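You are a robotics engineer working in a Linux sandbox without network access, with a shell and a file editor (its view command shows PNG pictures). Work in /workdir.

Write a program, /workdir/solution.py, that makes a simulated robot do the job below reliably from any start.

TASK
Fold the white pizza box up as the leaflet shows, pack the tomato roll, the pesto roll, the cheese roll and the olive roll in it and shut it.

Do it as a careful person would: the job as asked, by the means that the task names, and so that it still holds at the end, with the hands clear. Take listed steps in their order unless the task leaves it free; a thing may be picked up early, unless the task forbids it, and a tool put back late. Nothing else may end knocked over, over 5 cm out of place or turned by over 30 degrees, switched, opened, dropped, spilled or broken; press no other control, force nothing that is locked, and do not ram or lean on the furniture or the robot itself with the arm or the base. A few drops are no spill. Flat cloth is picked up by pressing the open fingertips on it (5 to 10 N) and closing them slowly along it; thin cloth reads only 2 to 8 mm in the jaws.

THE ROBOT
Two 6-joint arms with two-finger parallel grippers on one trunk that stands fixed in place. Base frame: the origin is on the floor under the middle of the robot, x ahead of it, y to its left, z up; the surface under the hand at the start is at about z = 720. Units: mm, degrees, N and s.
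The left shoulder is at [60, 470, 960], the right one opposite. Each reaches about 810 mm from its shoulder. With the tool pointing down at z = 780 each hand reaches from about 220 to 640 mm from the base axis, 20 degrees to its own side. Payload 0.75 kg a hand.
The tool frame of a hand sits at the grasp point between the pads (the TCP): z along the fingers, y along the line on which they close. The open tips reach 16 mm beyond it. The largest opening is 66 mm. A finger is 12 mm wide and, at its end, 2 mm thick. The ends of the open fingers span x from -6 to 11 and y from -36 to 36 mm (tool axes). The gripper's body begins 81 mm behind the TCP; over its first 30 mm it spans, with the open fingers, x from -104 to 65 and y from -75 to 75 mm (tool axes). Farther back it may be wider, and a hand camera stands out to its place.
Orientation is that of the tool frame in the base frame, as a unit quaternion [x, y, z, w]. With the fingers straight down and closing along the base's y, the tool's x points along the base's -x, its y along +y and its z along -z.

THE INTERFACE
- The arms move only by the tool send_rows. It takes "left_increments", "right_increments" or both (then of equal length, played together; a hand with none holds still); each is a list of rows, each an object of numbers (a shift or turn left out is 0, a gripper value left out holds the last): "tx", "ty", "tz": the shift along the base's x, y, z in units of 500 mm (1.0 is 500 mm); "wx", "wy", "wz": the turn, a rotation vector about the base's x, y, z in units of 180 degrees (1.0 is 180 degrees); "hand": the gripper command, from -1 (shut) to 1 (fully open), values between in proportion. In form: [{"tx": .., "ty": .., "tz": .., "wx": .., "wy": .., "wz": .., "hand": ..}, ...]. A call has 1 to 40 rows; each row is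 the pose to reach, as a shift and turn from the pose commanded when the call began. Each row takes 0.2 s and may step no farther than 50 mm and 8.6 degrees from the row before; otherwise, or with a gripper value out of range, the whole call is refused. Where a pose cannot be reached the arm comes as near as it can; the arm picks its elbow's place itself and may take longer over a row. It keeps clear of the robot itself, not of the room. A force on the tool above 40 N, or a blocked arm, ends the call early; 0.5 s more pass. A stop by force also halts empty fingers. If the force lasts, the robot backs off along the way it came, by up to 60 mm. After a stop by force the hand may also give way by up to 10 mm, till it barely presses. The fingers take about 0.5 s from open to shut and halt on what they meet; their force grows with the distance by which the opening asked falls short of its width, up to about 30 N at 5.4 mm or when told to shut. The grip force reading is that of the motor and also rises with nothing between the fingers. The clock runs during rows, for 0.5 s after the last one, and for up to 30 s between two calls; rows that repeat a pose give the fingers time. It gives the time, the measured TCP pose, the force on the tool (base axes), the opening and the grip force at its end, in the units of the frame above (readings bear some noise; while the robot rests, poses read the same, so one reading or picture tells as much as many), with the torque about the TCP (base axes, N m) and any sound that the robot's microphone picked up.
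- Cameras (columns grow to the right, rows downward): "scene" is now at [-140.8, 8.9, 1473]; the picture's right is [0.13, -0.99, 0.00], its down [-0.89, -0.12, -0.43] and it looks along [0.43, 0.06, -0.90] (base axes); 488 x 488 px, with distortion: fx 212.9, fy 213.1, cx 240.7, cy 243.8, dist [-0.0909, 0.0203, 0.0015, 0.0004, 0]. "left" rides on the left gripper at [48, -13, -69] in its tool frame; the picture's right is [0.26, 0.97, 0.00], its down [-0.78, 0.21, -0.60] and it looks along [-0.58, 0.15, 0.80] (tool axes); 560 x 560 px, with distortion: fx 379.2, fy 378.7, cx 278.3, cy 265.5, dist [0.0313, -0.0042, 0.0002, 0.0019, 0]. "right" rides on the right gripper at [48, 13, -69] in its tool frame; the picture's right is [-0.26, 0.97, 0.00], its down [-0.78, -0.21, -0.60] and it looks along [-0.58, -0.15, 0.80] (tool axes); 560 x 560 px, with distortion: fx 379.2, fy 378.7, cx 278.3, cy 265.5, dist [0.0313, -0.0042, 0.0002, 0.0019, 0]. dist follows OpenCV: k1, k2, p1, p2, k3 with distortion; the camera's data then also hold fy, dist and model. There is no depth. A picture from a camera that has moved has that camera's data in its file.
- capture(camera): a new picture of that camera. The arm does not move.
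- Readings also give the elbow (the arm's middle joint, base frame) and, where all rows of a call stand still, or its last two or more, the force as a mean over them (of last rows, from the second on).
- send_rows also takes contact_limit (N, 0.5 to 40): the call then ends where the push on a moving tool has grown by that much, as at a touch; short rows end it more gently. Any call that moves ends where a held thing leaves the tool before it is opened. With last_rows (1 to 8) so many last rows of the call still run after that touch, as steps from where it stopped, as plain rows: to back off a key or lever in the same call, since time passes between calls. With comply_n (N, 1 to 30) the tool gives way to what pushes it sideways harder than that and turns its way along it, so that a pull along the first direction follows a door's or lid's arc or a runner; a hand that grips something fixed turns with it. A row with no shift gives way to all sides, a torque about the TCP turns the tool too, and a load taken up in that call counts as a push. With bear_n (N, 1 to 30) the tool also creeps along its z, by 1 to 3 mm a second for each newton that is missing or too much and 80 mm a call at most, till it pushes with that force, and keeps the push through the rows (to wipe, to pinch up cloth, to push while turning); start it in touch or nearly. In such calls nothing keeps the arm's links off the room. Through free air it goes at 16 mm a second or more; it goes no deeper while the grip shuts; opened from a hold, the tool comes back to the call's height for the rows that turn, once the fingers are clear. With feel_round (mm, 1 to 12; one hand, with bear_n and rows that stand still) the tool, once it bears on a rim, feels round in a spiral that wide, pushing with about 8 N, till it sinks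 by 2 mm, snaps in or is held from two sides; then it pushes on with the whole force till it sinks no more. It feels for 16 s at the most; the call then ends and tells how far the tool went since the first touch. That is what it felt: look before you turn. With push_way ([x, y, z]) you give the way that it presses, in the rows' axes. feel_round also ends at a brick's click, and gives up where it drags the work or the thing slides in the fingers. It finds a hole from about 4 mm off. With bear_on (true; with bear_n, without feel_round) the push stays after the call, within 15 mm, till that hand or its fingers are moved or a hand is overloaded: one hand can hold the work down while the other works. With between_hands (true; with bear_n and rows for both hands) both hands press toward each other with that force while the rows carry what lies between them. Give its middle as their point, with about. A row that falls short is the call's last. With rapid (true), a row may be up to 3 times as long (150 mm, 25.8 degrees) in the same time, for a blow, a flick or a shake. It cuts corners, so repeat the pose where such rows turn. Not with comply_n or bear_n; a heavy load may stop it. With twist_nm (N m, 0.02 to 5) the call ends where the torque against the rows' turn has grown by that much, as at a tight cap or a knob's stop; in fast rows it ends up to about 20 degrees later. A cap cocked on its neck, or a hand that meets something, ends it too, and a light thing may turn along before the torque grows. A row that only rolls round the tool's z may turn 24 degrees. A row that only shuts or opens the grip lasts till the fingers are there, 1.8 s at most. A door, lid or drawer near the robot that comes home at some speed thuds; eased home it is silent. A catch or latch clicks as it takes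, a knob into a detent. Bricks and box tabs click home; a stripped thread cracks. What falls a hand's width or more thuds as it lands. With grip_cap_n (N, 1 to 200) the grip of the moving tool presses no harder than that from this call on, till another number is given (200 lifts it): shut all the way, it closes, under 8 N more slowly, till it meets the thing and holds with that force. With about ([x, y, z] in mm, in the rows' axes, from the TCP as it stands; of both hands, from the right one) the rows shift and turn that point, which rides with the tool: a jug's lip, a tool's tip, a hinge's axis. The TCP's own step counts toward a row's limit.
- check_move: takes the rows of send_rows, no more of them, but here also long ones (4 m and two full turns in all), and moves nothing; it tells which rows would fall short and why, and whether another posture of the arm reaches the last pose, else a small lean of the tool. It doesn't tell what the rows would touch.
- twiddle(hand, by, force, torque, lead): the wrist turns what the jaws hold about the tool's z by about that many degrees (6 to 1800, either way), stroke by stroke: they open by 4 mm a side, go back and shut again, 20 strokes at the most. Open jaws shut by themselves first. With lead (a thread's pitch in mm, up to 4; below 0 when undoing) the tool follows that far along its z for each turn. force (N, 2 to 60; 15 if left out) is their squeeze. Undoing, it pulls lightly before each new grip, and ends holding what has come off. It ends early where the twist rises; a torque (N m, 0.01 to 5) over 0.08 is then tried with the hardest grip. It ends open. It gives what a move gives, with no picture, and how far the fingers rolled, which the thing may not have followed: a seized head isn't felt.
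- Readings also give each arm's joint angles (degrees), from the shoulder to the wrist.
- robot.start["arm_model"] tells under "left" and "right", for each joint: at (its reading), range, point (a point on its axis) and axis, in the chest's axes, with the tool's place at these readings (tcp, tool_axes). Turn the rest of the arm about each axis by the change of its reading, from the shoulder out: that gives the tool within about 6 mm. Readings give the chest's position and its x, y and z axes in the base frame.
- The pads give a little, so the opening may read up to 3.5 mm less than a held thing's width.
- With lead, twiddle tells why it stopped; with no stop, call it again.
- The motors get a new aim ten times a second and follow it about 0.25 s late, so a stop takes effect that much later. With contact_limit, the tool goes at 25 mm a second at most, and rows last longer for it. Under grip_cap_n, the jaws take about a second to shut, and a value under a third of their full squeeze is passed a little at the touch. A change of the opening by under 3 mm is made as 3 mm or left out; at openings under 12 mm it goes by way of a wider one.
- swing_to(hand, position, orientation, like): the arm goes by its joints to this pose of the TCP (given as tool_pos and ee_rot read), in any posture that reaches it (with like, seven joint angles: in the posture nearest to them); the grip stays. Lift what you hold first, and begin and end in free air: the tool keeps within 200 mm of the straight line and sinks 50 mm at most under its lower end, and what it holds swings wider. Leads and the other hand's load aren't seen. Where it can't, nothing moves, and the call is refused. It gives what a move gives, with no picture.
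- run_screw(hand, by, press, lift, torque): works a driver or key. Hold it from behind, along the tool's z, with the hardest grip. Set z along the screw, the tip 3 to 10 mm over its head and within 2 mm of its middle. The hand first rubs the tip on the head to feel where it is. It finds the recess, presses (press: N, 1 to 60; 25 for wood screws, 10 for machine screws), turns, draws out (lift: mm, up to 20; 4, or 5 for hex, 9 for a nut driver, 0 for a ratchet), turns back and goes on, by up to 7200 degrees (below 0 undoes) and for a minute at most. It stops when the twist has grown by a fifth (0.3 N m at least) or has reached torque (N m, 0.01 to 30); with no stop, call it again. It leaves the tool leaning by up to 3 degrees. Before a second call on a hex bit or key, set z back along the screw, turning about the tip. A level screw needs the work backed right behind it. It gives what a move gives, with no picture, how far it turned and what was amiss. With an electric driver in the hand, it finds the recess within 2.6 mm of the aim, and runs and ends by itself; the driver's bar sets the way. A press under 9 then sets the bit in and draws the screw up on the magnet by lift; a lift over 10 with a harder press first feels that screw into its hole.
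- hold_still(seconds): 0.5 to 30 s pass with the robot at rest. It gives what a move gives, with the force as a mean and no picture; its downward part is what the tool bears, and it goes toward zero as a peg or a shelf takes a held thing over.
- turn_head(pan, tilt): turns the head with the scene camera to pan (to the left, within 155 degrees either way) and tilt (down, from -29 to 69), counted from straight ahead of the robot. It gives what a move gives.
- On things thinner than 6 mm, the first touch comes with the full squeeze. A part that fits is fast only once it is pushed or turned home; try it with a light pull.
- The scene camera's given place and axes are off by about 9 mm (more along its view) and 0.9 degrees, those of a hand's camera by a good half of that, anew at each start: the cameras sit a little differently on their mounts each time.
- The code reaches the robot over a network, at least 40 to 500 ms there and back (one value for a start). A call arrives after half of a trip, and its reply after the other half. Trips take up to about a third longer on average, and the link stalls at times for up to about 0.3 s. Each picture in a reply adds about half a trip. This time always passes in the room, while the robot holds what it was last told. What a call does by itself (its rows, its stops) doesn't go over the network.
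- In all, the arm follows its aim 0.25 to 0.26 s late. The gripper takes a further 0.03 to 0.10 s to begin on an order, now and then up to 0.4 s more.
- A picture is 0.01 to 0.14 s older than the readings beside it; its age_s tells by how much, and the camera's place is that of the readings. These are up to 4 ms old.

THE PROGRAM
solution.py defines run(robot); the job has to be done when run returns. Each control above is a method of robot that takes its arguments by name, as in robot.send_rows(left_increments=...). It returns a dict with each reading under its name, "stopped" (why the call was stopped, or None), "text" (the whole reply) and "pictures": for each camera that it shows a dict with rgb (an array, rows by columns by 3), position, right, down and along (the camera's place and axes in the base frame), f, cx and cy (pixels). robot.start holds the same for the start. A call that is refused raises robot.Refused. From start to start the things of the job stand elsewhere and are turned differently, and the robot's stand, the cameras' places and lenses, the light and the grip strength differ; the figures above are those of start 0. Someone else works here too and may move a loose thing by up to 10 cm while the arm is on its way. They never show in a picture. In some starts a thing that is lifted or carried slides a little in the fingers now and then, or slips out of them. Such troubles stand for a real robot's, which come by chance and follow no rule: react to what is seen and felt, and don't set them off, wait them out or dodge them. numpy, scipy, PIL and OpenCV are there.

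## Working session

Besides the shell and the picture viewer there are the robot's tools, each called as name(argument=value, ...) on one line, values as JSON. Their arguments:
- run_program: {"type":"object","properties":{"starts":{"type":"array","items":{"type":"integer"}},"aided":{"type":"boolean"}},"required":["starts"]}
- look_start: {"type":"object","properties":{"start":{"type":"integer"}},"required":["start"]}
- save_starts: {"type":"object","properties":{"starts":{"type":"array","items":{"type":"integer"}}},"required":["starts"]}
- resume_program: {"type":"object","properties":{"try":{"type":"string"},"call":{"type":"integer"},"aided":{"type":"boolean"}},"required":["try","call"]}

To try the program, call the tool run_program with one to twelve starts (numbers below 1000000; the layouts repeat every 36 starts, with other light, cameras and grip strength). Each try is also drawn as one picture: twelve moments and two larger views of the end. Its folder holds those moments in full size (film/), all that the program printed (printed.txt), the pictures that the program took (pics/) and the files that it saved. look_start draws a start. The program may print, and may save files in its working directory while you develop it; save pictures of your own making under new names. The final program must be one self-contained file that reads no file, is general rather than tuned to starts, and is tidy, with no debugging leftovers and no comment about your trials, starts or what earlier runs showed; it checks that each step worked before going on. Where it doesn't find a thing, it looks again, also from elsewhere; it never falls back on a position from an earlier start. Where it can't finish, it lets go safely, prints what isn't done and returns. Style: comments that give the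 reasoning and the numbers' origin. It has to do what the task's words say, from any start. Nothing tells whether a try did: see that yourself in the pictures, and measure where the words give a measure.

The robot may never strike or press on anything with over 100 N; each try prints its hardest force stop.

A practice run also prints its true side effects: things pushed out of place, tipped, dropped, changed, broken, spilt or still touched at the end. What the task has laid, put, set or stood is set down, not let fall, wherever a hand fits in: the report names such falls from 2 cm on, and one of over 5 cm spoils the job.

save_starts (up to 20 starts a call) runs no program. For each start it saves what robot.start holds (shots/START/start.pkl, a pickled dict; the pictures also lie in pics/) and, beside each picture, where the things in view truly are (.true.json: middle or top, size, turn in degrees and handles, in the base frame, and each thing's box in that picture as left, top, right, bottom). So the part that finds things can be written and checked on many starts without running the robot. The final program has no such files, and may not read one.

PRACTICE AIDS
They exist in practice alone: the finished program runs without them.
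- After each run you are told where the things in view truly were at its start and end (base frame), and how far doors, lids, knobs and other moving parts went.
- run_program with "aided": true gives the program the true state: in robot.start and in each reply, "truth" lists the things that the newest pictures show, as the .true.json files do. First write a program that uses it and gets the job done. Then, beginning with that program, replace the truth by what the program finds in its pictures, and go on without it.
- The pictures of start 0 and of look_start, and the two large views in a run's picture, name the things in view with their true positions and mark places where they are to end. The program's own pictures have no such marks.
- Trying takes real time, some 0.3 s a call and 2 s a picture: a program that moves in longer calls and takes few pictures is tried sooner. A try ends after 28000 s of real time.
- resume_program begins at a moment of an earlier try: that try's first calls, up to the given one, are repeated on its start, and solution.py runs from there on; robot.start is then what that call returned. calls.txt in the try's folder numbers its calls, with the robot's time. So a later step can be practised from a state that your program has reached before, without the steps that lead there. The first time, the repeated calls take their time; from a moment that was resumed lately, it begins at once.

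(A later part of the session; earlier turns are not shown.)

```bash
cd /workdir; cat dev/pipe.py; cat dev/new.py
```

```text
quiet=lambda t:0
def st_far(spy,rig,L,R):
    O,E=frame(tbox(spy),(99,0),0); sweep(rig,L,O,E,51.2,spy.deg('right side'),152,[(s,v,0) for v in (-20,10) for s in (1,-1)],quiet,dwell=14)
    rise(rig,R,60); park(rig,R); shift(rig,L,tbox(spy),np.array([445,230,0]),1)
def st_near(spy,rig,L,R):
    part='left side'
    for i in range(4):
        O,E=frame(tbox(spy),(-99,0),180); phi=spy.T[part]['now']
        if phi>13: break
        tr=tracer(spy,L,part,O,E); nip(rig,L,O,E,51.2,phi,lambda t:t in ('t42','done') and tr(t),(0,-30),force=13,stops=(20,))
    grip_down(rig,R,place(tbox(spy),[0,-135,3]),35,10); O,E=frame(tbox(spy),(-99,0),180); tr=tracer(spy,L,part,O,E)
    sweep(rig,L,O,E,51.2,phi,152,[(s,v,0) for v in (10,-20) for s in (1,-1)],lambda t:t in ('f152','dwell') and tr(t),dwell=14)
    rise(rig,R,60); park(rig,R); shift(rig,L,tbox(spy),np.array([412,258,0.]),-1)
def st_ears(spy,rig,L,R):
    for su,u in ((-1,70),(1,-55)):
        grip_down(rig,R,place(tbox(spy),[u,-175,3]),35,10,30)
        for sv in (-1,1):
            S='LR'[su>0]; tell=teller(spy,L,S+'S',S+'FB'[sv>0]+'E'); fold_ear(rig,L,tbox(spy),su,sv,158,lambda t:t[0] in 'td' and tell(t))
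        rise(rig,R,60)
    park(rig,R)
def st_nip(spy,rig,L,R):
    part='inner wall'
    for i in range(4):
        O,E=frame(tbox(spy),(0,-152),-90); phi=spy.T[part]['now']
        if phi>13: break
        tr=tracer(spy,L,part,O,E); nip(rig,L,O,E,49.5,phi,lambda t:t in ('t36','done') and tr(t),(0,-15),force=13,stops=(20,),top=36,D=3.5)
    shift(rig,L,tbox(spy),np.array([420,78,0.]),-1); grip_down(rig,L,place(tbox(spy),[0,65,3]),35,10)
def st_hook(spy,rig,L,R):
    tell=teller(spy,R,'FW','WT','IW','LS','LFE'); O,E=frame(tbox(spy),(0,-152),-90)
    sweep(rig,R,O,E,49.5,spy.deg('inner wall'),150,[(s,0,l) for l in (0,10) for s in (1,-1)],lambda t:t[0]=='d' and tell(t),shove=4,dwell=5)
    lift_hook(rig,R,tbox(spy),max(60,spy.deg('inner wall')+spy.deg('wall top')),tell)
def stages(robot,run,n,*steps):
    spy,rig,b=restore(robot,run,n); L=rig.arms['left']; R=rig.arms['right']
    try:
        for f in steps: f(spy,rig,L,R); print('==',f.__name__,spy.state()); checkpoint(b,rig)
    finally: dump(spy)
def st_front(spy,rig,L,R):
    tell=teller(spy,R,'FW','WT','IW','LS','LFE'); front(rig,R,tbox(spy),lambda t:t not in ('w1','w2','w3','w4','w5') and tell(t)); spy.capture(camera='right')
def tips(spy,a,b):
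    def note(tag):
        p,R=a.pose(); T=sorted([((p+R@(TIP+[0,s*a.gap/2,0])-place(b,[0,0,0]))@rz(b[2]))[1:].round().tolist() for s in (-1,1)])
        print(spy.n,tag,f"g{a.gap:.0f} S{spy.last[a.h+'_grasp_force']:.0f}",T,a.force.round(),*[f"{SHORT[k]}{spy.deg(k):.0f}" for k in ('front wall','wall top','inner wall','left side','left front ear')],spy.T['']['centre'][1])
    return note
def st_roll(spy,rig,L,R): b=tbox(spy); roll_front(rig,R,b,14,tips(spy,R,b)); spy.capture(camera='right')
def st_press(spy,rig,L,R):
    b=tbox(spy); note=tips(spy,R,b)
    rig.go(R,R.goal,opening=18,rest=3); note('open'); spy.hold_still(seconds=3); note('wait'); rise(rig,R,70); note('up'); spy.capture(camera='right')
    P=at(place(b,[0,-91,56]),rz(b[2]+90)@DOWN); P=min((at(place(b,[0,-91,56]),rz(b[2]+k)@DOWN) for k in (90,-90)),key=lambda P:strain(R,[P]))
    rig.travel(R,(P[0]+[0,0,25],P[1]),opening=60); rig.go(R,(P[0]+[0,0,6],P[1]),mm=8,free=True); rig.go(R,P,mm=3); note('touch')
    for f in (5,10,15,20): rig.go(R,(P[0]-[0,0,2],P[1]),push=(0,0,-f),rest=2); note(f'press{f}')
    rise(rig,R,50); note('free'); spy.capture(camera='right')
def st_press2(spy,rig,L,R):
    b=tbox(spy); note=tips(spy,R,b)
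    for v in (-89,-85):
        P=min((at(place(b,[0,v,56]),rz(b[2]+k)@DOWN) for k in (90,-90)),key=lambda P:strain(R,[P]))
        land(rig,R,P,60,4); note('touch')
        for f in (10,18): rig.go(R,(P[0]-[0,0,2],P[1]),push=(0,0,-f),rest=2); note(f'press{f}')
        spy.capture(camera='right'); spy.hold_still(seconds=5); note('dwell')
        rise(rig,R,50); note('free'); spy.capture(camera='right')
def st_ease(spy,rig,L,R):
    b=tbox(spy); t=tips(spy,R,b)
    def note(tag): t(tag); print('    ',spy.deg('front wall'),spy.deg('wall top'),spy.deg('inner wall'))
    for cap in (10,6,4,2.5,1.5): rig.go(R,R.goal,grip_cap_n=cap,rest=5); note(f'cap{cap}')
    p,M=R.goal
    for cap in (200,5):
        rig.go(R,(p,M),grip_cap_n=cap,rest=3); c=p+M@TIP
        for lean in (-3,-6,0): rig.go(R,at(c,rx(lean)@M),push=(0,0,-4),rest=2); note(f'cap{cap} lean{lean}')
    rig.go(R,R.goal,opening=18,rest=3,grip_cap_n=200); note('open'); rise(rig,R,70); note('up'); spy.capture(camera='right')
def lidnote(spy,a):
    def note(tag): print(spy.n,tag,f"g{a.gap:.0f}",(a.pose()[0]-a.goal[0]).round(),spy.state()[4:].replace('.0',''))
    return note
def st_seat(spy,rig,L,R):
    b=tbox(spy); note=tips(spy,R,b)
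    P=min((at(place(b,[0,-87,55]),rz(b[2]+k)@DOWN) for k in (90,-90)),key=lambda P:strain(R,[P]))
    land(rig,R,P,60,4); note('touch')
    for f in (10,18): rig.go(R,(P[0]-[0,0,2],P[1]),push=(0,0,-f),rest=2); note(f'press{f}')
    rise(rig,R,50); note('free'); rise(rig,L,70); park(rig,R)
def st_flapnip(spy,rig,L,R):
    part='lid flap'
    for i in range(4):
        O,E=frame(tbox(spy),(0,323),90); phi=spy.deg(part)
        if phi>11: break
        tr=tracer(spy,L,part,O,E); nip(rig,L,O,E,41.5,phi,lambda t:t in ('close','t36','done') and tr(t),(0,-15),force=13,stops=(20,),top=36,D=3.5)
    grip_down(rig,R,place(tbox(spy),[0,-10,3]),35,10)
def st_lift(spy,rig,L,R): lift_lid(rig,L,tbox(spy),spy.deg('lid flap'),lidnote(spy,L)); spy.capture(camera='left'); spy.capture(camera='right'); spy.capture(camera='scene')
def jaw(O,E,o,t,e,z,g,tip):
    """Hand over a crease: tilted inward by t, with its inner (-1), middle (0) or outer (1) tip at e outside the crease and z over the table."""
    s,v,lean=o
    return at(O+E@[e,v,z],E@ry(-t)@rx(lean)@rz(-90*s)@DOWN,TIP+[0,tip*s*g/2,0])
def ray(a): return np.array([np.cos(np.radians(a)),np.sin(np.radians(a))])
def slant(a,pose,up):
    """The pose from which shoulder and elbow both turn downward to reach this one."""
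    p,R=pose; q=ik(a.h,p,R)
    if q is None: return pose
    _,_,ax,pts=frames(a.h,q); d=np.cross(ax[1],pts[3]-pts[1])+np.cross(ax[2],pts[3]-pts[2])
    return p+d*up/d[2],R
def land(rig,a,pose,opening,force):
    p,R=slant(a,pose,24); rig.travel(a,(p+[0,0,45],R),opening=opening); rig.go(a,(p,R),mm=15,free=True,grip_cap_n=200)
    rig.go(a,slant(a,pose,7),mm=8,free=True); rig.go(a,pose,mm=4); return rig.go(a,pose,push=(0,0,-force),rest=1)
def nip(rig,a,O,E,W,phi,note=print,spots=(0,),top=42,cap=12,force=14,bias=2.5,D=4,stops=(8,20)):
    edge=W*ray(phi)[0]+1.5*ray(phi)[1]; held=edge+D; g=min(66,held+10); t0=-np.degrees(3.2/held) if phi<4 else -2.5
    first=lambda o:jaw(O,E,o,t0,(held-g)/2-D,CARD,g,-1)
    o=choose(a,[(s,v,0) for s in (1,-1) for v in spots],lambda o:[slant(a,first(o),24),first(o)]+[jaw(O,E,o,t,-D,CARD,held,-1) for t in np.linspace(0,top,8)],lambda o:spots.index(o[1]))
    press=E@[-bias,0,-force]; land(rig,a,first(o),g,force); note('land')
    rig.go(a,jaw(O,E,o,t0,-D,CARD,held,-1),opening=held,push=press,rest=1); rig.go(a,a.goal,opening=edge-4,grip_cap_n=cap,push=press,rest=2); note('close')
    p,R=a.pose(); e=((p+R@(TIP+[0,-o[0]*a.gap/2,0])-O)@E)[0]; held=a.gap; t=t0
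    for t1 in (*stops,top):
        rig.play({a:[jaw(O,E,o,k,e,CARD,held,-1)+(edge-6,press) for k in np.linspace(t,t1,int((t1-t)/3.5)+2)[1:]]}); t=t1; note(f't{t}')
    rig.robot.hold_still(seconds=2); held=a.gap; wide=min(66,held+12)
    rig.play({a:[jaw(O,E,o,top,e,CARD,g,-1)+(g,press*k) for g,k in zip(np.linspace(held,wide,5)[1:],(.5,.2,0,0))]},grip_cap_n=200)
    p,R=a.goal; rig.go(a,(p+[0,0,8],R),(p+[0,0,70],R),mm=12,free=True); note('done')
def wrap(rig,a,O,E,W,phi,goal,note=print,spots=(0,),t0=-15,cap=9):
    hinge=np.array([0,CARD/2]); h=min(18,((hinge+W*ray(phi))[1]-1.5-4.5)/np.cos(np.radians(t0))); r=W-h
    def roll(o,f):
        m=np.radians(90+t0-f); g=h*np.tan(m)+CARD/np.cos(m)
        return jaw(O,E,o,t0,*(hinge+W*ray(f)+1.5*ray(f-90)-h*ray(90+t0)),g,1),g
    swing=lambda o,t:jaw(O,E,o,t,*(hinge+r*ray(90+t)),0,0)
    iron=lambda o,f,t,g:jaw(O,E,o,t,*(hinge+r*ray(f)+1.5*ray(f-90)),g,1)
    o=choose(a,[(s,v,0) for s in (1,-1) for v in spots],lambda o:[roll(o,phi)[0]]+[swing(o,t) for t in np.linspace(t0,42,6)]+[iron(o,goal,20,24)],lambda o:spots.index(o[1]))
    (p,R),g=roll(o,phi); print(f'h{h:.0f} g{g:.0f}',end=' ')
    rig.travel(a,(p+[0,0,65],R),opening=min(66,g+15)); rig.go(a,(p,R),mm=12,free=True,grip_cap_n=200); note('set')
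    rig.go(a,a.goal,opening=0,grip_cap_n=cap,rest=4); note('close')
    mid=(phi+90+t0)/2
    for f0,f1 in ((phi,mid),(mid,90+t0)): rig.go(a,*[roll(o,f)[0] for f in np.linspace(f0,f1,6)[1:]]); note('roll')
    rig.go(a,*[swing(o,t) for t in np.linspace(t0,42,12)],grip_cap_n=200); note('swing')
    rows=[iron(o,132,42,g)+(g,np.zeros(3)) for g in np.linspace(3,24,8)[1:]]
    rig.play({a:rows}); note('open')
    rig.go(a,*[iron(o,132+(goal-132)*k,42-22*k,24) for k in np.linspace(0,1,7)[1:]],rest=1); note('iron')
    rig.go(a,*[iron(o,goal+(100-goal)*k,20-20*k,24) for k in np.linspace(0,1,7)[1:]],iron(o,80,0,24)); rise(rig,a,60); note('done')

def sweep_way(W,phi,goal,t0=-6,t1=-8,step=5):
    """(flap angle, tilt, e, z, gap) of the outer fingertip."""
    out=[]; r=W-13
    for f in np.r_[np.arange(phi,goal,step),goal]:
        e,z=(W*ray(f)[0]+1.5*ray(f)[1],min(max(W*ray(f)[1]-14,4),r+1.5)) if f<=90 else (np.array([0,1.5])+r*ray(f)+1.5*ray(f-90))
        out.append((f,np.interp(f,[90,160],[t0,t1]),e,z,np.interp(f,[30,90],[56,40])))
    return out
def sweep(rig,a,O,E,W,phi,goal,options,note=print,shove=2,t0=-6,dwell=10):
    way=sweep_way(W,phi,goal,t0,t0-2); pose=lambda o,t,e,z,g:jaw(O,E,o,t,e,z+6*abs(ray(o[2])[1]),g,1)
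    o=choose(a,options,lambda o:[pose(o,*w[1:]) for w in way[::4]+way[-1:]],lambda o:options.index(o)); print(o)
    _,t,e,z,g=way[0]
    rig.travel(a,pose(o,t,e+8,80,g),opening=g); rig.go(a,pose(o,t,e+8,z,g),mm=15,free=True,grip_cap_n=200); note('hover')
    force=lambda f:E@np.insert(-np.interp(f,[40,60],[shove,0])*ray(f)+np.interp(f,[phi,phi+25,100,140],[0,2,3,6])*ray(f+90),1,0)
    rig.go(a,pose(o,t,e,z,g),push=force(phi),mm=4); note('edge')
    for lo,hi in ((phi,45),(45,70),(70,100),(100,140),(140,goal)):
        if hi>max(lo,phi+5): rig.play({a:[pose(o,t,e,z,g)+(g,force(f)) for f,t,e,z,g in way if lo<f<=hi]}); note(f'f{hi}')
    rig.robot.hold_still(seconds=dwell); note('dwell')
    back=[w for w in way[::-2] if w[0]>110]
    rig.play({a:[pose(o,t,e,z,g)+(g,force(f)*(f-110)/(goal-110)) for f,t,e,z,g in back]}); note('back'); f,t,e,z,g=back[-1]
    rig.go(a,pose(o,t,14,z+6,g),pose(o,t,14,z+70,g),mm=12,free=True); note('done')
def grip_down(rig,a,p,lean,force=14,opening=66):
    pose=lambda l:at(p+[0,0,6*ray(l)[1]],rz(heading(a,p))@ry(-l)@DOWN)
    land(rig,a,pose(choose(a,range(0,43,3),lambda l:[pose(l),slant(a,pose(l),24)],lambda l:abs(l-lean)/2)),opening,force)
def lift_hook(rig,a,box,bent,note=print,top=42):
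    def pose(o,al):
        s,lean=o; hinge=np.array([-94,1.5])+58*ray(180-al); up=bent+al-4-al*.25
        return at(place(box,[0,*(hinge+24*ray(180-up))]),rz(box[2])@rx(90-up)@ry(-lean)@rz(90-90*s)@DOWN)
    o=choose(a,[(s,l) for s in (1,-1) for l in (0,10,20,30)],lambda o:[pose(o,al) for al in (0,top)],lambda o:o[1]/3); p,R=pose(o,0)
    rig.travel(a,(p-R[:,2]*60,R),opening=40); rig.go(a,(p,R),mm=15,free=True); rig.go(a,(p,R),opening=0,rest=2,grip_cap_n=200); note('grip')
    rig.go(a,*[pose(o,al) for al in np.linspace(0,top,8)[1:]],push=(0,0,2),rest=12); note('up')
    rig.go(a,*[pose(o,al) for al in np.linspace(top,20,4)[1:]]); rig.go(a,a.goal,opening=30,rest=1); p,R=a.goal; rig.go(a,(p-R[:,2]*50,R),mm=15); note('done')
def push_ear(rig,a,box,su,sv,goal,note=print,r=38,z=22):
    def row(o,f):
        s,lean,tilt=o; e=-r*ray(f)[1]-1.5; g=max(0,np.interp(f,[25,75,110,140],[e,14,14,1.5])-e)
        R=rz(box[2])@ry(-su*tilt)@rx(lean)@rz(-90*s*su)@DOWN
        return at(place(box,[su*(99+e),sv*(90.7+r*ray(f)[0]),z]),R,TIP-[0,s*g/2,0])+(g,np.zeros(3))
    e0=lambda o:row(o,-32); F=np.r_[np.arange(-32,goal,9),goal]
    o=choose(a,[(s,l*SG[a.h],t) for s in (1,-1) for l in (0,10,20,30,38) for t in (0,8)],lambda o:[row(o,f)[:2] for f in F[::-2]],lambda o:abs(o[1])/3+o[2]); print(o,end=' ')
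    p,R=e0(o)[:2]; rig.travel(a,(p+[0,0,60],R),opening=0); rig.go(a,(p,R),mm=15,free=True,grip_cap_n=200)
    for lo,hi in ((-32,20),(20,60),(60,100),(100,135),(135,goal)): rig.play({a:[row(o,f) for f in F if lo<f<=hi]}); note(f'f{hi}')
    rig.play({a:[row(o,f) for f in (140,120,100,85,70,60)]}); rise(rig,a,60); note('done')
def front(rig,a,box,note=print,stop=89):
    face=lambda al,r:np.array([-94,1.5])+r*ray(180-al)+1.5*ray(270-al)
    W=[(np.array([-180.,5]),50,66,(0,0)),(np.array([-140.,5]),50,66,(0,0))]
    W+=[(face(al,np.interp(al,[20,stop],[44,30])),50,66,np.interp(al,[20,45,stop],[0,2,4])*ray(90-al)) for al in (20,32,45,58,70,80,stop)]
    for beta,om,d,z in ((-4,3,31,30),(12,5,30,29),(28,8,29,28),(45,12,28,27),(60,30,27,26),(72,50,26,25),(82,70,25,25)):
        I=np.array([-94,52.6])+6.9*ray(90-om)+d*ray(-beta)+1.5*ray(90-beta); O=face(stop,z); w=I-O
        W.append((O,max(0,np.degrees(np.arctan2(w[1],w[0]))),np.hypot(*w),(1,-4)))
    def poses(o):
        s,side=o; return [at(place(box,[0,O[0],O[1]+6*ray(side)[1]*0]),rz(box[2])@rx(lean)@ry(-side*max(0,1-lean/46))@rz(90-90*s)@DOWN,TIP-[0,s*g/2,0]) for O,lean,g,f in W]
    o=choose(a,[(s,l) for s in (1,-1) for l in (0,10,20)],poses,lambda o:abs(o[1])/3); P=poses(o); print(o)
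    rig.travel(a,(P[0][0]+[0,0,70],P[0][1]),opening=66); rig.go(a,P[0],mm=15,free=True,grip_cap_n=200)
    for i in range(1,len(W)):
        sub=line(P[i-1],P[i],7,5); f=rz(box[2])@[0,*W[i][3]]
        rig.play({a:[q+(W[i-1][2]+(W[i][2]-W[i-1][2])*(j+1)/len(sub),f) for j,q in enumerate(sub)]}); note(f'w{i}')
    R=P[-1][1]; rig.go(a,at(place(box,[0,-90.5,25]),R),opening=0,rest=3); note('shut')
    rig.go(a,a.goal,push=(0,0,-10),rest=2); note('down')
    rig.go(a,a.goal,opening=30,rest=2); note('open'); rise(rig,a,50); note('done')
def roll_front(rig,a,box,bent,note=print):
    """Waypoints: tag, inner tip (v,z), lean, gap, push (v,z), dwell."""
    edge=chain(0,0,bent,49.5); under=min(edge[1]-3,9); W=[]
    def press(al,wt,iw,d,lean,g,f,tag=None,dwell=0): W.append((tag,chain(al,wt,iw,d),lean,g,f*ray(90-al-wt-iw),dwell))
    def pinch(wt,iw,d,z,f,tag=None):
        I=chain(90,wt,iw,d); w=I-[-95.5,z]; W.append((tag,I,np.degrees(np.arctan2(w[1],w[0])),np.hypot(*w),np.array(f),0))
    W+=[(None,edge-[12,under],40,0,np.zeros(2),0),('under',edge-[-4,under],40,0,np.zeros(2),0)]
    for al,k in ((8,1),(16,1),(25,.9),(35,.7),(45,.4)): W.append((f'a{al}' if al in(16,45) else None,chain(al,6,bent+10,47)-[0,under*k],40,0,ray(90-al),0))
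    press(58,6,bent+10,36,40,0,1); press(72,6,bent+8,24,40,5,1.5,'a72'); press(82,5,bent+4,14,40,10,2); press(89,5,bent+3,10,40,15,3,'a89')
    press(90,25,bent+12,10,40,20,6,'t25'); press(90,50,bent+12,10,40,25,6,'t50'); press(90,70,bent+10,10,40,30,7); press(90,88,bent,10,40,34,10,'t88',4)
    pinch(90,25,16,27,(1,-5)); pinch(94,35,24,25,(1,-4),'i35'); pinch(95,46,32,21,(0,-3)); pinch(95,54,40,14,(0,-3),'i54'); W.append(('low',np.array([-65.,6]),0,30.5,np.array([0,-2]),0))
    def poses(o):
        s,side=o; return [at(place(box,[0,*I]),rz(box[2])@rx(lean)@ry(-side*max(0,1-lean/46))@rz(90-90*s)@DOWN,TIP+[0,s*g/2,0]) for _,I,lean,g,_,_ in W]
    o=choose(a,[(s,l) for s in (1,-1) for l in (0,10,20)],poses,lambda o:abs(o[1])/3); P=poses(o); print(o,[(round(w[2]),round(w[3])) for w in W[-6:]])
    rig.travel(a,(P[0][0]+[0,0,70],P[0][1]),opening=0); rig.go(a,P[0],mm=15,free=True,grip_cap_n=200); rows=[]
    for i in range(1,len(W)):
        sub=line(P[i-1],P[i],6,5); f=rz(box[2])@[0,*W[i][4]]
        rows+=[q+(W[i-1][3]+(W[i][3]-W[i-1][3])*(j+1)/len(sub),f) for j,q in enumerate(sub)]
        if W[i][0]:
            rig.play({a:rows}); rows=[]
            if W[i][5]: rig.robot.hold_still(seconds=W[i][5])
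            note(W[i][0])
    R=P[-1][1]
    for g,z in ((26,6),(20,6.5),(14,7),(8,8)):
        rig.go(a,at(place(box,[0,-95.5+max(g,10)/2,z]),R),opening=g if g>8 else 0,rest=2); note(f'g{g}')
def lid_frame(box,bw,lid):
    """Origin on the lid's crease; y along the lid, z out of its inner face."""
    return place(box,[0,*(np.array([94,1.5])+51*ray(180-(180-bw))*[1,1])]),rz(box[2])@rx(bw+lid)
def lid_point(bw,lid,s,flap=0,d=0):
    """(v,z) of a point on the outer face of the lid, or d along its flap."""
    D=lambda t:np.array([np.cos(np.radians(t)),np.sin(np.radians(t))]); t=bw+lid+(flap if d else 0)
    return np.array([94,1.5])+51*D(bw)+s*D(bw+lid)+d*D(t)+1.5*D(t-90)
def lift_lid(rig,a,box,bent,note=print):
    edge=lid_point(0,0,178,bent,41.5); under=min(edge[1]-3,9)
    W=[(None,edge+[12,-under],40),('under',edge+[-5,-under],40)]
    for bw,k,d in ((4,1,38),(10,1,38),(18,1,38),(28,.8,38),(38,.5,38),(48,.2,34),(58,0,26),(68,0,14),(78,0,1),(86,0,1),(92,0,1)):
        W.append((f'b{bw}' if bw in(10,38,68,92) else None,lid_point(bw,min(bw,8),178,bent+2,d)-[0,under*k],np.interp(bw,[10,50],[40,55])))
    def poses(s): return [at(place(box,[0,*I]),rz(box[2])@rx(-lean)@rz(90-90*s)@DOWN) for _,I,lean in W]
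    P=poses(choose(a,(1,-1),poses)); rig.travel(a,(P[0][0]+[0,0,70],P[0][1]),opening=0); rig.go(a,P[0],mm=15,free=True,grip_cap_n=200); todo=[]
    for w,p in zip(W[1:],P[1:]):
        todo.append(p)
        if w[0]: rig.go(a,*todo,mm=12 if w[0]!='under' else 5); todo=[]; note(w[0])
    rig.robot.hold_still(seconds=6); p,R=a.goal
    rig.go(a,(p+rz(box[2])@[0,60,10],R),(p+rz(box[2])@[0,130,5],R),(p+rz(box[2])@[0,170,5],R),mm=15); note('done')
```

```bash
cd /workdir; cat dev/fold.py; cat dev/vis.py; cat dev/dry.py dev/mont.py dev/lib.py
```

```text
CAP,BIAS=8,3
def frame(pose,uv,out): return place(pose,[*uv,0]),rz(pose[2]+out)
def best_side(a,poses_of):
    def cost(s):
        q=ik(a.h,*poses_of(s)[0]); worst=0
        if q is None: return 999
        for P in poses_of(s):
            q=ik(a.h,*P,q)
            if q is None: return 999
            worst=max(worst,abs(q[5]))
        return worst
    return min((1,-1),key=cost)
def drag(rig,a,pose,new,uv=(0,0)):
    R=min((rz(pose[2]+k)@DOWN for k in (0,90,180,270)),key=lambda R:abs(ik(a.h,*at(place(pose,[*uv,3]),R))[5]))
    p=place(pose,[*uv,3]); rig.travel(a,at(p+[0,0,80],R),opening=66); rig.go(a,at(p+[0,0,10],R),mm=15,free=True); rig.go(a,at(p,R),mm=3,push=(0,0,-4))
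    R=rz(new[2]-pose[2])@R; p=place(new,[*uv,3])
    rig.go(a,at(p,R),mm=10,deg=3,push=(0,0,-4)); a.goal=a.pose(); rig.go(a,(a.goal[0]+[0,0,80],a.goal[1]),mm=12)
def stroke(rig,a,O,E,W,phi,goal,note=print,spots=(0,),top=42):
    """One stroke of one hand on a flap: O on its crease, E's x points outward, W its width, phi its angle now."""
    edge=W*np.cos(np.radians(phi))+1.5*np.sin(np.radians(phi)); flat=phi<6
    D=2.5 if flat else min(61-edge,(W*np.sin(np.radians(goal-90-top))+1.5)/np.cos(np.radians(top))); g=W+D if flat else min(66,D+max(edge,0)+10)
    def pose(t,e,z,g,tip=-1,o=None):
        s,v=o or pick; return at(O+E@[e,v,z],E@ry(-t)@rz(-90*s)@DOWN,TIP+[0,tip*s*g/2,0])
    pick=choose(a,[(s,v) for s in (1,-1) for v in spots],lambda o:[pose(-8,-D,75,g,o=o)]+[pose(t,-D,CARD,g,o=o) for t in range(-8,top+1,10)],lambda o:spots.index(o[1]))
    def anchor():
        p,R=a.pose(); return ((p+R@(TIP+[0,-pick[0]*a.gap/2,0])-O)@E)[0]
    press=E@[-BIAS,0,-13]; t0=-np.degrees(CARD/g) if flat else 0
    if flat:
        rig.travel(a,pose(-8,W+8,75,g,1),opening=g); rig.go(a,pose(-8,W+8,9,g,1),mm=15,free=True,grip_cap_n=200)
        rig.go(a,pose(-8,W+8,0,g,1),pose(-8,W-4,0,g,1),mm=3,push=(0,0,-4)); rig.go(a,pose(t0,W-4,0,g,1),deg=2,push=(0,0,-6))
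    else:
        rig.travel(a,pose(0,-D,75,g),opening=g); rig.go(a,pose(0,-D,12,g),mm=15,free=True,grip_cap_n=200); rig.go(a,pose(0,-D,CARD,g),mm=3,push=(0,0,-6))
    e=anchor(); rig.go(a,pose(t0,e,CARD,g),push=press); note(f'set e{e:.0f}')
    rig.go(a,a.goal,opening=0,grip_cap_n=CAP,push=press,rest=3 if flat else 6); note(f'close e{anchor():.0f}'); t=t0
    for t1 in (12,27,top):
        e=anchor(); g=a.gap
        rig.go(a,*[pose(k,e,CARD,g) for k in np.linspace(t,t1,7)[1:]],push=press); t=t1; note(f't{t:.0f} e{anchor():.0f}')
    for i in range(4):
        if abs(g-a.gap)<2: break
        g=a.gap; rig.go(a,pose(t,anchor(),CARD,g),push=press,rest=2); note(f'more e{anchor():.0f}')
    e=anchor(); g=a.gap; wide=min(66,max(g+12,D+W*.8+8))
    rows=[pose(t*(1-k),e,CARD,w)+(w,press*.3) for k in np.linspace(0,1,9)[1:] for w in [g+(wide-g)*min(1,2*k)]]
    rig.play({a:rows+[pose(0,e,z,wide)+(wide,np.zeros(3)) for z in (10,22,40,60,75)]},grip_cap_n=200); note('done')
def strain(a,poses):
    """How awkward the poses are for the arm; infinite where it cannot take them."""
    q=None; worst=0
    for P in poses:
        q=ik(a.h,*P,q)
        if q is None or q[2]<32 or q[1]>66 or not -100<q[4]<121 or max(abs(q[3]),abs(q[5]))>168: return np.inf
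        room=clearance(*((q,a.other.q) if a.h=='left' else (a.other.q,q)))
        c,r=balls(a.h,q); room=min(room,(np.hypot(np.maximum(c[:,0]-185,0),np.maximum(c[:,2]-833,0))-r).min()-16)
        if room<0: return np.inf
        worst=max(worst,max(0,25-room)*2+max(0,50-q[2])+max(0,30-abs(q[4]))+max(0,abs(q[5])-90)/5+max(0,abs(q[3])-90)/5)
    return worst
def choose(a,options,poses_of,cost=lambda o:0):
    best=min(options,key=lambda o:strain(a,poses_of(o))+cost(o))
    if strain(a,poses_of(best))==np.inf: raise RuntimeError('out of reach')
    return best
def heading(a,p): return np.degrees(np.arctan2(*(np.asarray(p)-SH[a.h])[1::-1]))
def hold(rig,a,p,lean=30,force=8,opening=50):
    pose=lambda l:rz(heading(a,p))@ry(-l)@DOWN
    R=pose(choose(a,range(0,41,5),lambda l:[at(p,pose(l)),at(p+[0,0,90],pose(l))],lambda l:abs(l-lean)/2))
    rig.travel(a,at(p+[0,0,90],R),opening=opening); rig.go(a,at(p+[0,0,10],R),mm=20,free=True); rig.go(a,at(p,R),mm=3,push=(0,0,-force))
def rise(rig,a,dz=90,opening=None):
    p,R=a.pose(); a.goal=(p,a.goal[1]); rig.go(a,(p+[0,0,dz],a.goal[1]),mm=15,opening=opening,free=True)
def fold_ear(rig,a,box,su,sv,goal,note=print,r=42,z=28,t0=-10):
    S=rz(box[2])@ry(su*1); O=place(box,[su*99,sv*90.7,1.5])
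    def pose(t,o):
        E=S@rz(su*sv*t); return at(O+E@[0,sv*r,z],E@rx(sv*o[1])@rz(90*o[0])@DOWN)
    s=choose(a,[(s,l) for s in (1,-1) for l in (-20,-10,0,10,20)],lambda s:[pose(t,s) for t in np.linspace(t0,goal,12)],lambda o:abs(o[1])/2); print(s,end=' ')
    p,R=pose(t0,s); rig.travel(a,(p+[0,0,60],R),opening=40); rig.go(a,(p,R),mm=15,free=True); rig.go(a,(p,R),opening=0,rest=2,grip_cap_n=200); note('grip')
    arc=lambda t0,t1:[pose(t,s) for t in np.linspace(t0,t1,int(abs(t1-t0)/6)+2)[1:]]
    rig.go(a,*arc(t0,goal),rest=1); note('top'); rig.robot.hold_still(seconds=6); note('dwell')
    rig.go(a,*arc(goal,88)); rig.go(a,a.goal,opening=20,rest=1); rise(rig,a,70); note('done')
def shift(rig,a,box,new,su):
    """Slide the box by a raised side."""
    def pose(b,o): s,v,lean=o; return at(place(b,[su*101,v,28]),rz(b[2])@ry(su*4)@rx(lean)@rz(90*s)@DOWN)
    o=choose(a,[(s,v,l) for s in (1,-1) for v in (-60,0,60) for l in (-30,-15,0,15,30)],lambda o:[pose(box+(new-box)*k,o) for k in (0,.5,1)],lambda o:abs(o[2])+abs(o[1])/20)
    p,R=pose(box,o); rig.travel(a,(p+[0,0,70],R),opening=44); rig.go(a,(p,R),mm=15,free=True); rig.go(a,(p,R),opening=0,rest=2,grip_cap_n=200)
    rig.go(a,pose(new,o),mm=15,deg=4,rest=1); rig.go(a,a.goal,opening=30,rest=1); rise(rig,a,70)
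def park(rig,a): rig.travel(a,(SH[a.h]+rz(SG[a.h]*10)@[330,0,-30],rz(SG[a.h]*10)@DOWN))
def chain(al,wt,iw,d):
    D=lambda t:np.array([-np.cos(np.radians(t)),np.sin(np.radians(t))])
    return np.array([-94,1.5])+51.1*D(al)+6.9*D(al+wt)+d*D(al+wt+iw)+1.5*D(al+wt+iw-90)
def fold_front(rig,a,box,bent,note=print):
    edge=chain(0,bent,0,49.5); under=min(edge[1]-2,14)
    W=[(edge-[12,under],35,0),(edge-[-2,under],35,0)]
    W+=[(chain(al,bent+3,0,47)-[0,under],35,0) for al in (8,16,25,35,45)]
    W+=[(chain(al,wt,0,d),lean,g) for al,wt,d,lean,g in ((58,20,38,38,20),(72,20,36,42,36),(85,22,33,45,48),(90,45,30,45,50))]
    for wt,iw,d,z in ((68,0,29,38),(88,0,28,33),(92,20,27,31),(92,40,26,30),(92,58,25,29),(91,75,24,28),(90,90,24,28.6)):
        A=chain(90,wt,iw,d); d=A-[-95.5,z]; W.append((A,np.degrees(np.arctan2(d[1],d[0])),np.hypot(*d)))
    def poses(o):
        s,u,side=o; return [at(place(box,[u,*A]),rz(box[2])@rx(lean)@ry(side)@rz(90-90*s)@DOWN,TIP+[0,s*g/2,0]) for A,lean,g in W]
    o=choose(a,[(s,u,l) for s in (1,-1) for u in (0,-20) for l in (0,-10,-20)],poses,lambda o:abs(o[2])+abs(o[1])/5); P=poses(o); print(o)
    rig.travel(a,(P[0][0]+[0,0,70],P[0][1]),opening=0); rig.go(a,(P[0][0]+[0,0,6],P[0][1]),mm=15,free=True); rig.go(a,P[0],mm=3)
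    for i in range(1,len(W)):
        sub=line(P[i-1],P[i],6,4); f=rz(box[2])@[0,2,0]
        rig.play({a:[q+(W[i-1][2]+(W[i][2]-W[i-1][2])*(j+1)/len(sub),f) for j,q in enumerate(sub)]},grip_cap_n=200); note(f'w{i}')
    rig.go(a,a.goal,opening=0,push=f,rest=3); note('shut')
    rig.go(a,a.goal,opening=40,rest=2); note('open'); rise(rig,a,70)
import cv2
from scipy.optimize import least_squares
from scipy.ndimage import map_coordinates
TABLE=720.; CARD=3.
HALF=[(0,-201.5),(37.5,-201.5),(37.5,-204.8),(72.5,-204.8),(72.5,-201.5),(95.5,-201.5),(95.5,-145),(100,-145),(100,-94),(102.2,-91),(102.2,-150.7),(140,-150.7),(148.2,-129),(148.2,-91),(150.2,-91),(150.2,91),(148.2,91),(148.2,129),(139.5,149),(102,149),(102,91),(99,94),(99,145),(94.3,145),(94.3,149.5),(105,152.5),(120,166.5),(137,194),(137,298),(94.3,315),(94.3,323),(88,323),(79,364.5),(0,364.5)]
SLOT=[(37,-85.4),(73,-85.4),(73,-89.9),(37,-89.9),(37,-85.4)]
def project(pic,P,cam):
    X=(np.asarray(P,float)-cam[0])@cam[1]
    z=np.where(X[...,2]>5,X[...,2],np.nan); x,y=X[...,0]/z,X[...,1]/z
    k1,k2,p1,p2,_=pic['dist']; r=x*x+y*y; r=np.where(r<2.6,r,np.nan); d=1+k1*r+k2*r*r
    return np.stack([pic['f']*(x*d+2*p1*x*y+p2*(r+2*x*x))+pic['cx'],pic['fy']*(y*d+p1*(r+2*y*y)+2*p2*x*y)+pic['cy']],-1)
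def given_camera(pic):
    u,_,v=np.linalg.svd(np.array([pic['right'],pic['down'],pic['along']]).T)
    return np.array(pic['position'],float),u@v
def hand_camera(pic,h,q,off,mount):
    c,M=given_camera(pic); p0,R0=fk(h,q); p1,R1=fk(h,q+off)
    return p1+R1@(R0.T@(c-p0)+mount[:3]),R1@turn(mount[3:])@R0.T@M
def place(pose,P): return np.asarray(P,float)@rz(pose[2]).T+[pose[0],pose[1],TABLE]
def outline_points(step=5):
    P=[];N=[]
    for poly in (HALF,SLOT):
        for a,b in zip(np.array(poly[:-1],float),np.array(poly[1:],float)):
            L=np.linalg.norm(b-a)
            if L<8: continue
            for t in np.linspace(3/L,1-3/L,max(2,int(L/step))):
                for s in (1,-1): P.append([s*(a+(b-a)*t)[0],(a+(b-a)*t)[1],CARD]); N.append([s*(b[1]-a[1])/L,(a[0]-b[0])/L,0])
    return np.array(P),np.array(N)
def robot_mask(pic):
    rgb=cv2.GaussianBlur(pic['rgb'],(0,0),1); top=np.percentile(rgb[...,2],90)
    dark=(rgb.max(2)<.42*top).astype(np.uint8)
    return cv2.dilate(cv2.morphologyEx(dark,cv2.MORPH_OPEN,np.ones((13,13))),np.ones((11,11)))
def top_view(pic,cam,img,x0,y0,nx,ny,step,z):
    x,y=np.meshgrid(x0+step*np.arange(nx),y0+step*np.arange(ny),indexing='ij')
    m=np.nan_to_num(project(pic,np.stack([x,y,0*x+z],-1),cam),nan=-9).astype(np.float32)
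    ok=(m>=0).all(2)&(m<img.shape[0]-1).all(2)
    return cv2.remap(img,m[...,0],m[...,1],cv2.INTER_LINEAR),ok
def match_blank(pic,cam,near,span,yaws,step=4.):
    """Best (x,y,yaw) of the flat outline by edge strength in a top view."""
    half=400; n=int(2*(half+span)/step)+1; x0,y0=near[0]-half-span,near[1]-half-span
    rgb=pic['rgb'].astype(np.float32); white=np.clip(rgb[...,2]/np.percentile(rgb[...,2],97),0,1)
    img,ok=top_view(pic,cam,np.dstack([white,robot_mask(pic).astype(np.float32)]),x0,y0,n,n,step,TABLE+CARD)
    ok=cv2.erode((ok&(img[...,1]<.5)).astype(np.uint8),np.ones((3,3)))
    g=[cv2.GaussianBlur(np.clip(np.gradient(img[...,0],axis=k),-.12,.12)*ok,(0,0),1.3) for k in (0,1)]
    P,N=outline_points(step); m=int(2*half/step)+1; best=(-1,None)
    for yaw in yaws:
        i=np.round((P@rz(yaw).T+half)[:,:2]/step).astype(int); Nw=N@rz(yaw).T; score=0
        for k in (0,1):
            t=np.zeros((m,m),np.float32); np.add.at(t,(i[:,0],i[:,1]),-Nw[:,k]); score=score+cv2.matchTemplate(g[k].astype(np.float32),t,cv2.TM_CCORR)
        a,b=np.unravel_index(score.argmax(),score.shape)
        if score[a,b]>best[0]: best=(score[a,b],np.array([x0+half+a*step,y0+half+b*step,yaw]))
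    return best[1],best[0]
def seek_edges(pic,cam,P,N,reach):
    if 'blue' not in pic: pic['blue']=cv2.GaussianBlur(pic['rgb'][...,2].astype(np.float32),(0,0),.8); pic['mask']=robot_mask(pic)
    a=project(pic,P,cam); n=project(pic,P+N*.5,cam)-a; t=project(pic,P+np.cross(N,[0,0,.5]),cam)-a
    t/=np.linalg.norm(t,axis=1)[:,None]; n-=t*(n*t).sum(1)[:,None]; n/=np.linalg.norm(n,axis=1)[:,None]
    idx=np.where(np.isfinite(a+n).all(1)&(a>3).all(1)&(a<pic['blue'].shape[0]-4).all(1))[0]; s=np.arange(-reach-1,reach+1.1,.5)
    S=a[idx,None]+n[idx,None]*s[:,None]; S=[S[...,1],S[...,0]]
    v=map_coordinates(pic['blue'],S,order=1,mode='nearest'); hid=map_coordinates(pic['mask'],S,order=0,cval=1)
    g=(v[:,:-2]-v[:,2:])*(hid[:,1:-1]==0); k=(g*np.exp(-.5*(s[1:-1]/reach)**2))[:,1:-1].argmax(1)+1; r=np.arange(len(k))
    off=s[1:-1][k]+.5*np.clip(.5*(g[r,k-1]-g[r,k+1])/np.minimum(g[r,k-1]-2*g[r,k]+g[r,k+1],-1e-3),-1,1)
    good=g[r,k]>12; idx=idx[good]
    return idx,a[idx]+n[idx]*off[good,None],n[idx]
def fit_view(pic,cam,pose):
    """The camera pose at which the flat outline fits; returns the matched edge points."""
    P,N=outline_points(); Pw,Nw=place(pose,P),N@rz(pose[2]).T
    for reach in (24,14,8,5,3):
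        idx,T,n=seek_edges(pic,cam,Pw,Nw,reach)
        if len(idx)<40: return None
        moved=lambda x:(cam[0]+x[:3],turn(x[3:]/5)@cam[1])
        o=least_squares(lambda x:np.r_[np.nan_to_num(((project(pic,Pw[idx],moved(x))-T)*n).sum(1)),x*.005*reach],np.zeros(6),loss='cauchy',f_scale=max(reach/6,.5),max_nfev=15)
        cam=moved(o.x)
    good=abs(o.fun[:-6])<1.5
    return (P[idx][good],T[good],n[good]) if good.sum()>60 else None
PRIOR=np.array([1,1,1,3,3,3,3,3,3,.5,.5,.5])
def solve_arms(views,errors,pose):
    hands=sorted({v[0] for v in views})
    def res(x):
        out=[x[3:]/np.tile(PRIOR,len(hands)),(x[:3]-pose)/[50,50,10]]
        for h,q,pic,(P,T,n) in views:
            e=x[3+12*hands.index(h):][:12]
            out.append(.5*np.nan_to_num(((project(pic,place(x[:3],P),hand_camera(pic,h,q,e[:6],e[6:]))-T)*n).sum(1)))
        return np.concatenate(out)
    x=np.concatenate([pose]+[errors[h] for h in hands])
    x=least_squares(res,x,max_nfev=12).x
    return {**errors,**{h:x[3+12*i:][:12] for i,h in enumerate(hands)}},x[:3],2*np.median(abs(res(x)))
CAM_AT={'left':np.array([48,-13,-69.]),'right':np.array([48,13,-69.])}
CAM_ALONG={'left':np.array([-.58,.15,.8]),'right':np.array([-.58,-.15,.8])}
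def view_pose(h,target,R,dist): return np.asarray(target)-R@(CAM_AT[h]+unit(CAM_ALONG[h])*dist),R
def calibrate(rig,pose):
    errors={h:np.zeros(12) for h in SH}; views=[]
    for h,a in rig.arms.items():
        head=np.degrees(np.arctan2(pose[1]-SH[h][1],pose[0]-SH[h][0]))
        for k,(dyaw,pitch,roll,v,dist) in enumerate([(0,15,0,0,330),(55,10,10,-60,270),(90,25,0,60,260),(0,-12,0,0,330),(-20,35,0,-100,230),(-55,10,-10,-60,270),(-90,25,0,-60,260)]):
            R=rz(head+dyaw)@ry(pitch)@rx(roll)@DOWN; p,R=view_pose(h,place(pose,[0,v,0]),R,dist)
            q=None
            for _ in range(60):
                q=ik(h,p,R)
                if q is not None and q[2]>35: break
                p=p-10*unit(np.r_[p[:2]-SH[h][:2],0])
            rig.travel(a,(p,R),opening=66,rest=1)
            pic=rig.robot.capture(camera=h)['pictures'][h]; e=errors[h]
            cam=hand_camera(pic,h,a.q,e[:6],e[6:])
            seen,score=match_blank(pic,cam,pose,60,pose[2]+np.arange(-10,11,2))
            m=fit_view(pic,cam,seen)
            if m is not None:
                views.append((h,a.q.copy(),pic,m)); errors,pose,fit=solve_arms(views,errors,pose)
                print(h,k,len(m[0]),round(fit,2),seen,pose,errors[h].round(2).tolist())
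        a.off=errors[h][:6]; a.mount=errors[h][6:]; a.goal=fk(h,a.aim+a.off)
        rig.travel(a,(SH[h]+rz(SG[h]*10)@[330,0,-30],rz(SG[h]*10)@DOWN))
    for h,a in rig.arms.items(): a.off=errors[h][:6]; a.mount=errors[h][6:]; a.goal=fk(h,a.aim+a.off)
    return pose
import sys,pickle,os,runpy,json,glob
sys.path.insert(0,'/workdir/dev')
from kin import *
LO=np.array([-175,-104,2,-175,-105,-175]);HI=np.array([175,70,178,175,126,175])
SAG=np.array([0,.187,.131,.93,.69,0])
class Mock:
    class Refused(Exception): pass
    def __init__(s,start):
        s.start=start; s.r=dict(start); s.q={h:q6(start,h) for h in SH}; s.cmd={h:fk(h,s.q[h]-SAG*grav(h,s.q[h])) for h in SH}; s.t=0; s.n=0
    def reply(s):
        s.n+=1; return dict(s.r,pictures={},stopped=None,text='',clock=s.t)
    def send_rows(s,**kw):
        for h in SH:
            rows=kw.get(h+'_increments')
            if not rows: continue
            assert len(rows)<=40; p0,R0=s.cmd[h]; warn=set()
            for r in rows:
                p=p0+500*np.array([r['tx'],r['ty'],r['tz']]); R=Rot.from_rotvec(180*np.array([r['wx'],r['wy'],r['wz']]),degrees=True).as_matrix()@R0
                assert np.linalg.norm(p-s.cmd[h][0])<=50 and Rot.from_matrix(R@s.cmd[h][1].T).magnitude()<np.radians(8.6)
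                q=ik(h,p,R,s.q[h]); s.cmd[h]=(p,R)
                if q is None: warn.add('reach'); continue
                for j in np.where((q<LO+2)|(q>HI-2))[0]: warn.add(f'limit{j}')
                if abs(q-s.q[h]).max()>25: warn.add('jump')
                if q[2]<25: warn.add('straight')
                s.q[h]=q
            if warn: print('   DRY WARN call',s.n+1,h,warn,s.q[h].round())
            q=s.q[h]+SAG*grav(h,s.q[h]); p,R=fk(h,q); n=len(rows)
            s.r.update({h+'_tool_pos':list(p),h+'_ee_rot':list(Rot.from_matrix(R).as_quat()),h+'_joint angles':list(np.insert(q,2,0)),h+'_opening':33*(rows[-1]['hand']+1)})
        s.t+=.2*n+.7; return s.reply()
    def capture(s,camera): return dict(s.reply(),pictures={camera:s.start['pictures'].get(camera) or next(iter(s.start['pictures'].values()))})
    def __getattr__(s,k): return lambda **kw:s.reply()
if __name__=='__main__':
    if len(sys.argv)>2:
        L=pickle.load(open(glob.glob(f'/workdir/runs/{sys.argv[1]}*')[0]+'/log.pkl','rb')); st={}
        for n,k,kw,r in L:
            if n<=int(sys.argv[2]): st.update(r)
        st['pictures']=pickle.load(open('/workdir/shots/0/start.pkl','rb'))['pictures']
    else:
        st=pickle.load(open(f'/workdir/shots/{sys.argv[1]}/start.pkl','rb'))
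        st['truth']=[t for f in glob.glob(f'/workdir/shots/{sys.argv[1]}/pics/*.true.json') for t in json.load(open(f))['things']]
    os.makedirs('/tmp/dry',exist_ok=True); os.chdir('/tmp/dry'); m=Mock(st)
    runpy.run_path('/workdir/solution.py')['run'](m); print('DRY OK',m.n,'calls',round(m.t),'s')
import sys,glob,cv2,numpy as np,os
d=sorted(glob.glob('/workdir/runs/*'))[-1] if sys.argv[1]=='-' else glob.glob(f'/workdir/runs/{sys.argv[1]}*')[0]
import pickle
size=int(sys.argv[2]); sel=sys.argv[3:] 
L=pickle.load(open(d+'/log.pkl','rb'));ims=[]
for n,k,kw,r in L:
    for c,p in r.get('pictures',{}).items():
        if sel and not any((s==c) or (s.isdigit() and int(s)==n) or ('-' in s and int(s.split('-')[0])<=n<=int(s.split('-')[1])) for s in sel): continue
        im=p['rgb'][:,:,::-1].copy()
        if c!='scene' and p['down'][2]>0: im=cv2.rotate(im,cv2.ROTATE_180)
        im=cv2.resize(im,(size,size),interpolation=cv2.INTER_AREA);cv2.putText(im,f'{n}{c[0]}',(3,20),0,.7,(0,255,0),2);ims.append(im)
w=max(1,min(len(ims),1700//size))
while len(ims)%w: ims.append(ims[0]*0)
cv2.imwrite('/workdir/v/a.png',np.vstack([np.hstack(ims[i:i+w]) for i in range(0,len(ims),w)]))
import glob
for _f in ('kin','mot','vis','fold','new','harness'): exec(open(f'/workdir/dev/{_f}.py').read())
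def rdir(n): return glob.glob(f'/workdir/runs/{n}*')[0]
def shots(n):
    out=[];st={}
    for i,k,kw,r in pickle.load(open(rdir(n)+'/log.pkl','rb')):
        st={**st,**r}
        if k=='capture': out.append((i,kw['camera'],r['pictures'][kw['camera']],st))
    return out
def grid(ims,w,name='a'):
    ims=list(ims)
    while len(ims)%w: ims.append(ims[0]*0)
    cv2.imwrite(f'/workdir/v/{name}.png',np.vstack([np.hstack(ims[i:i+w]) for i in range(0,len(ims),w)]))
```

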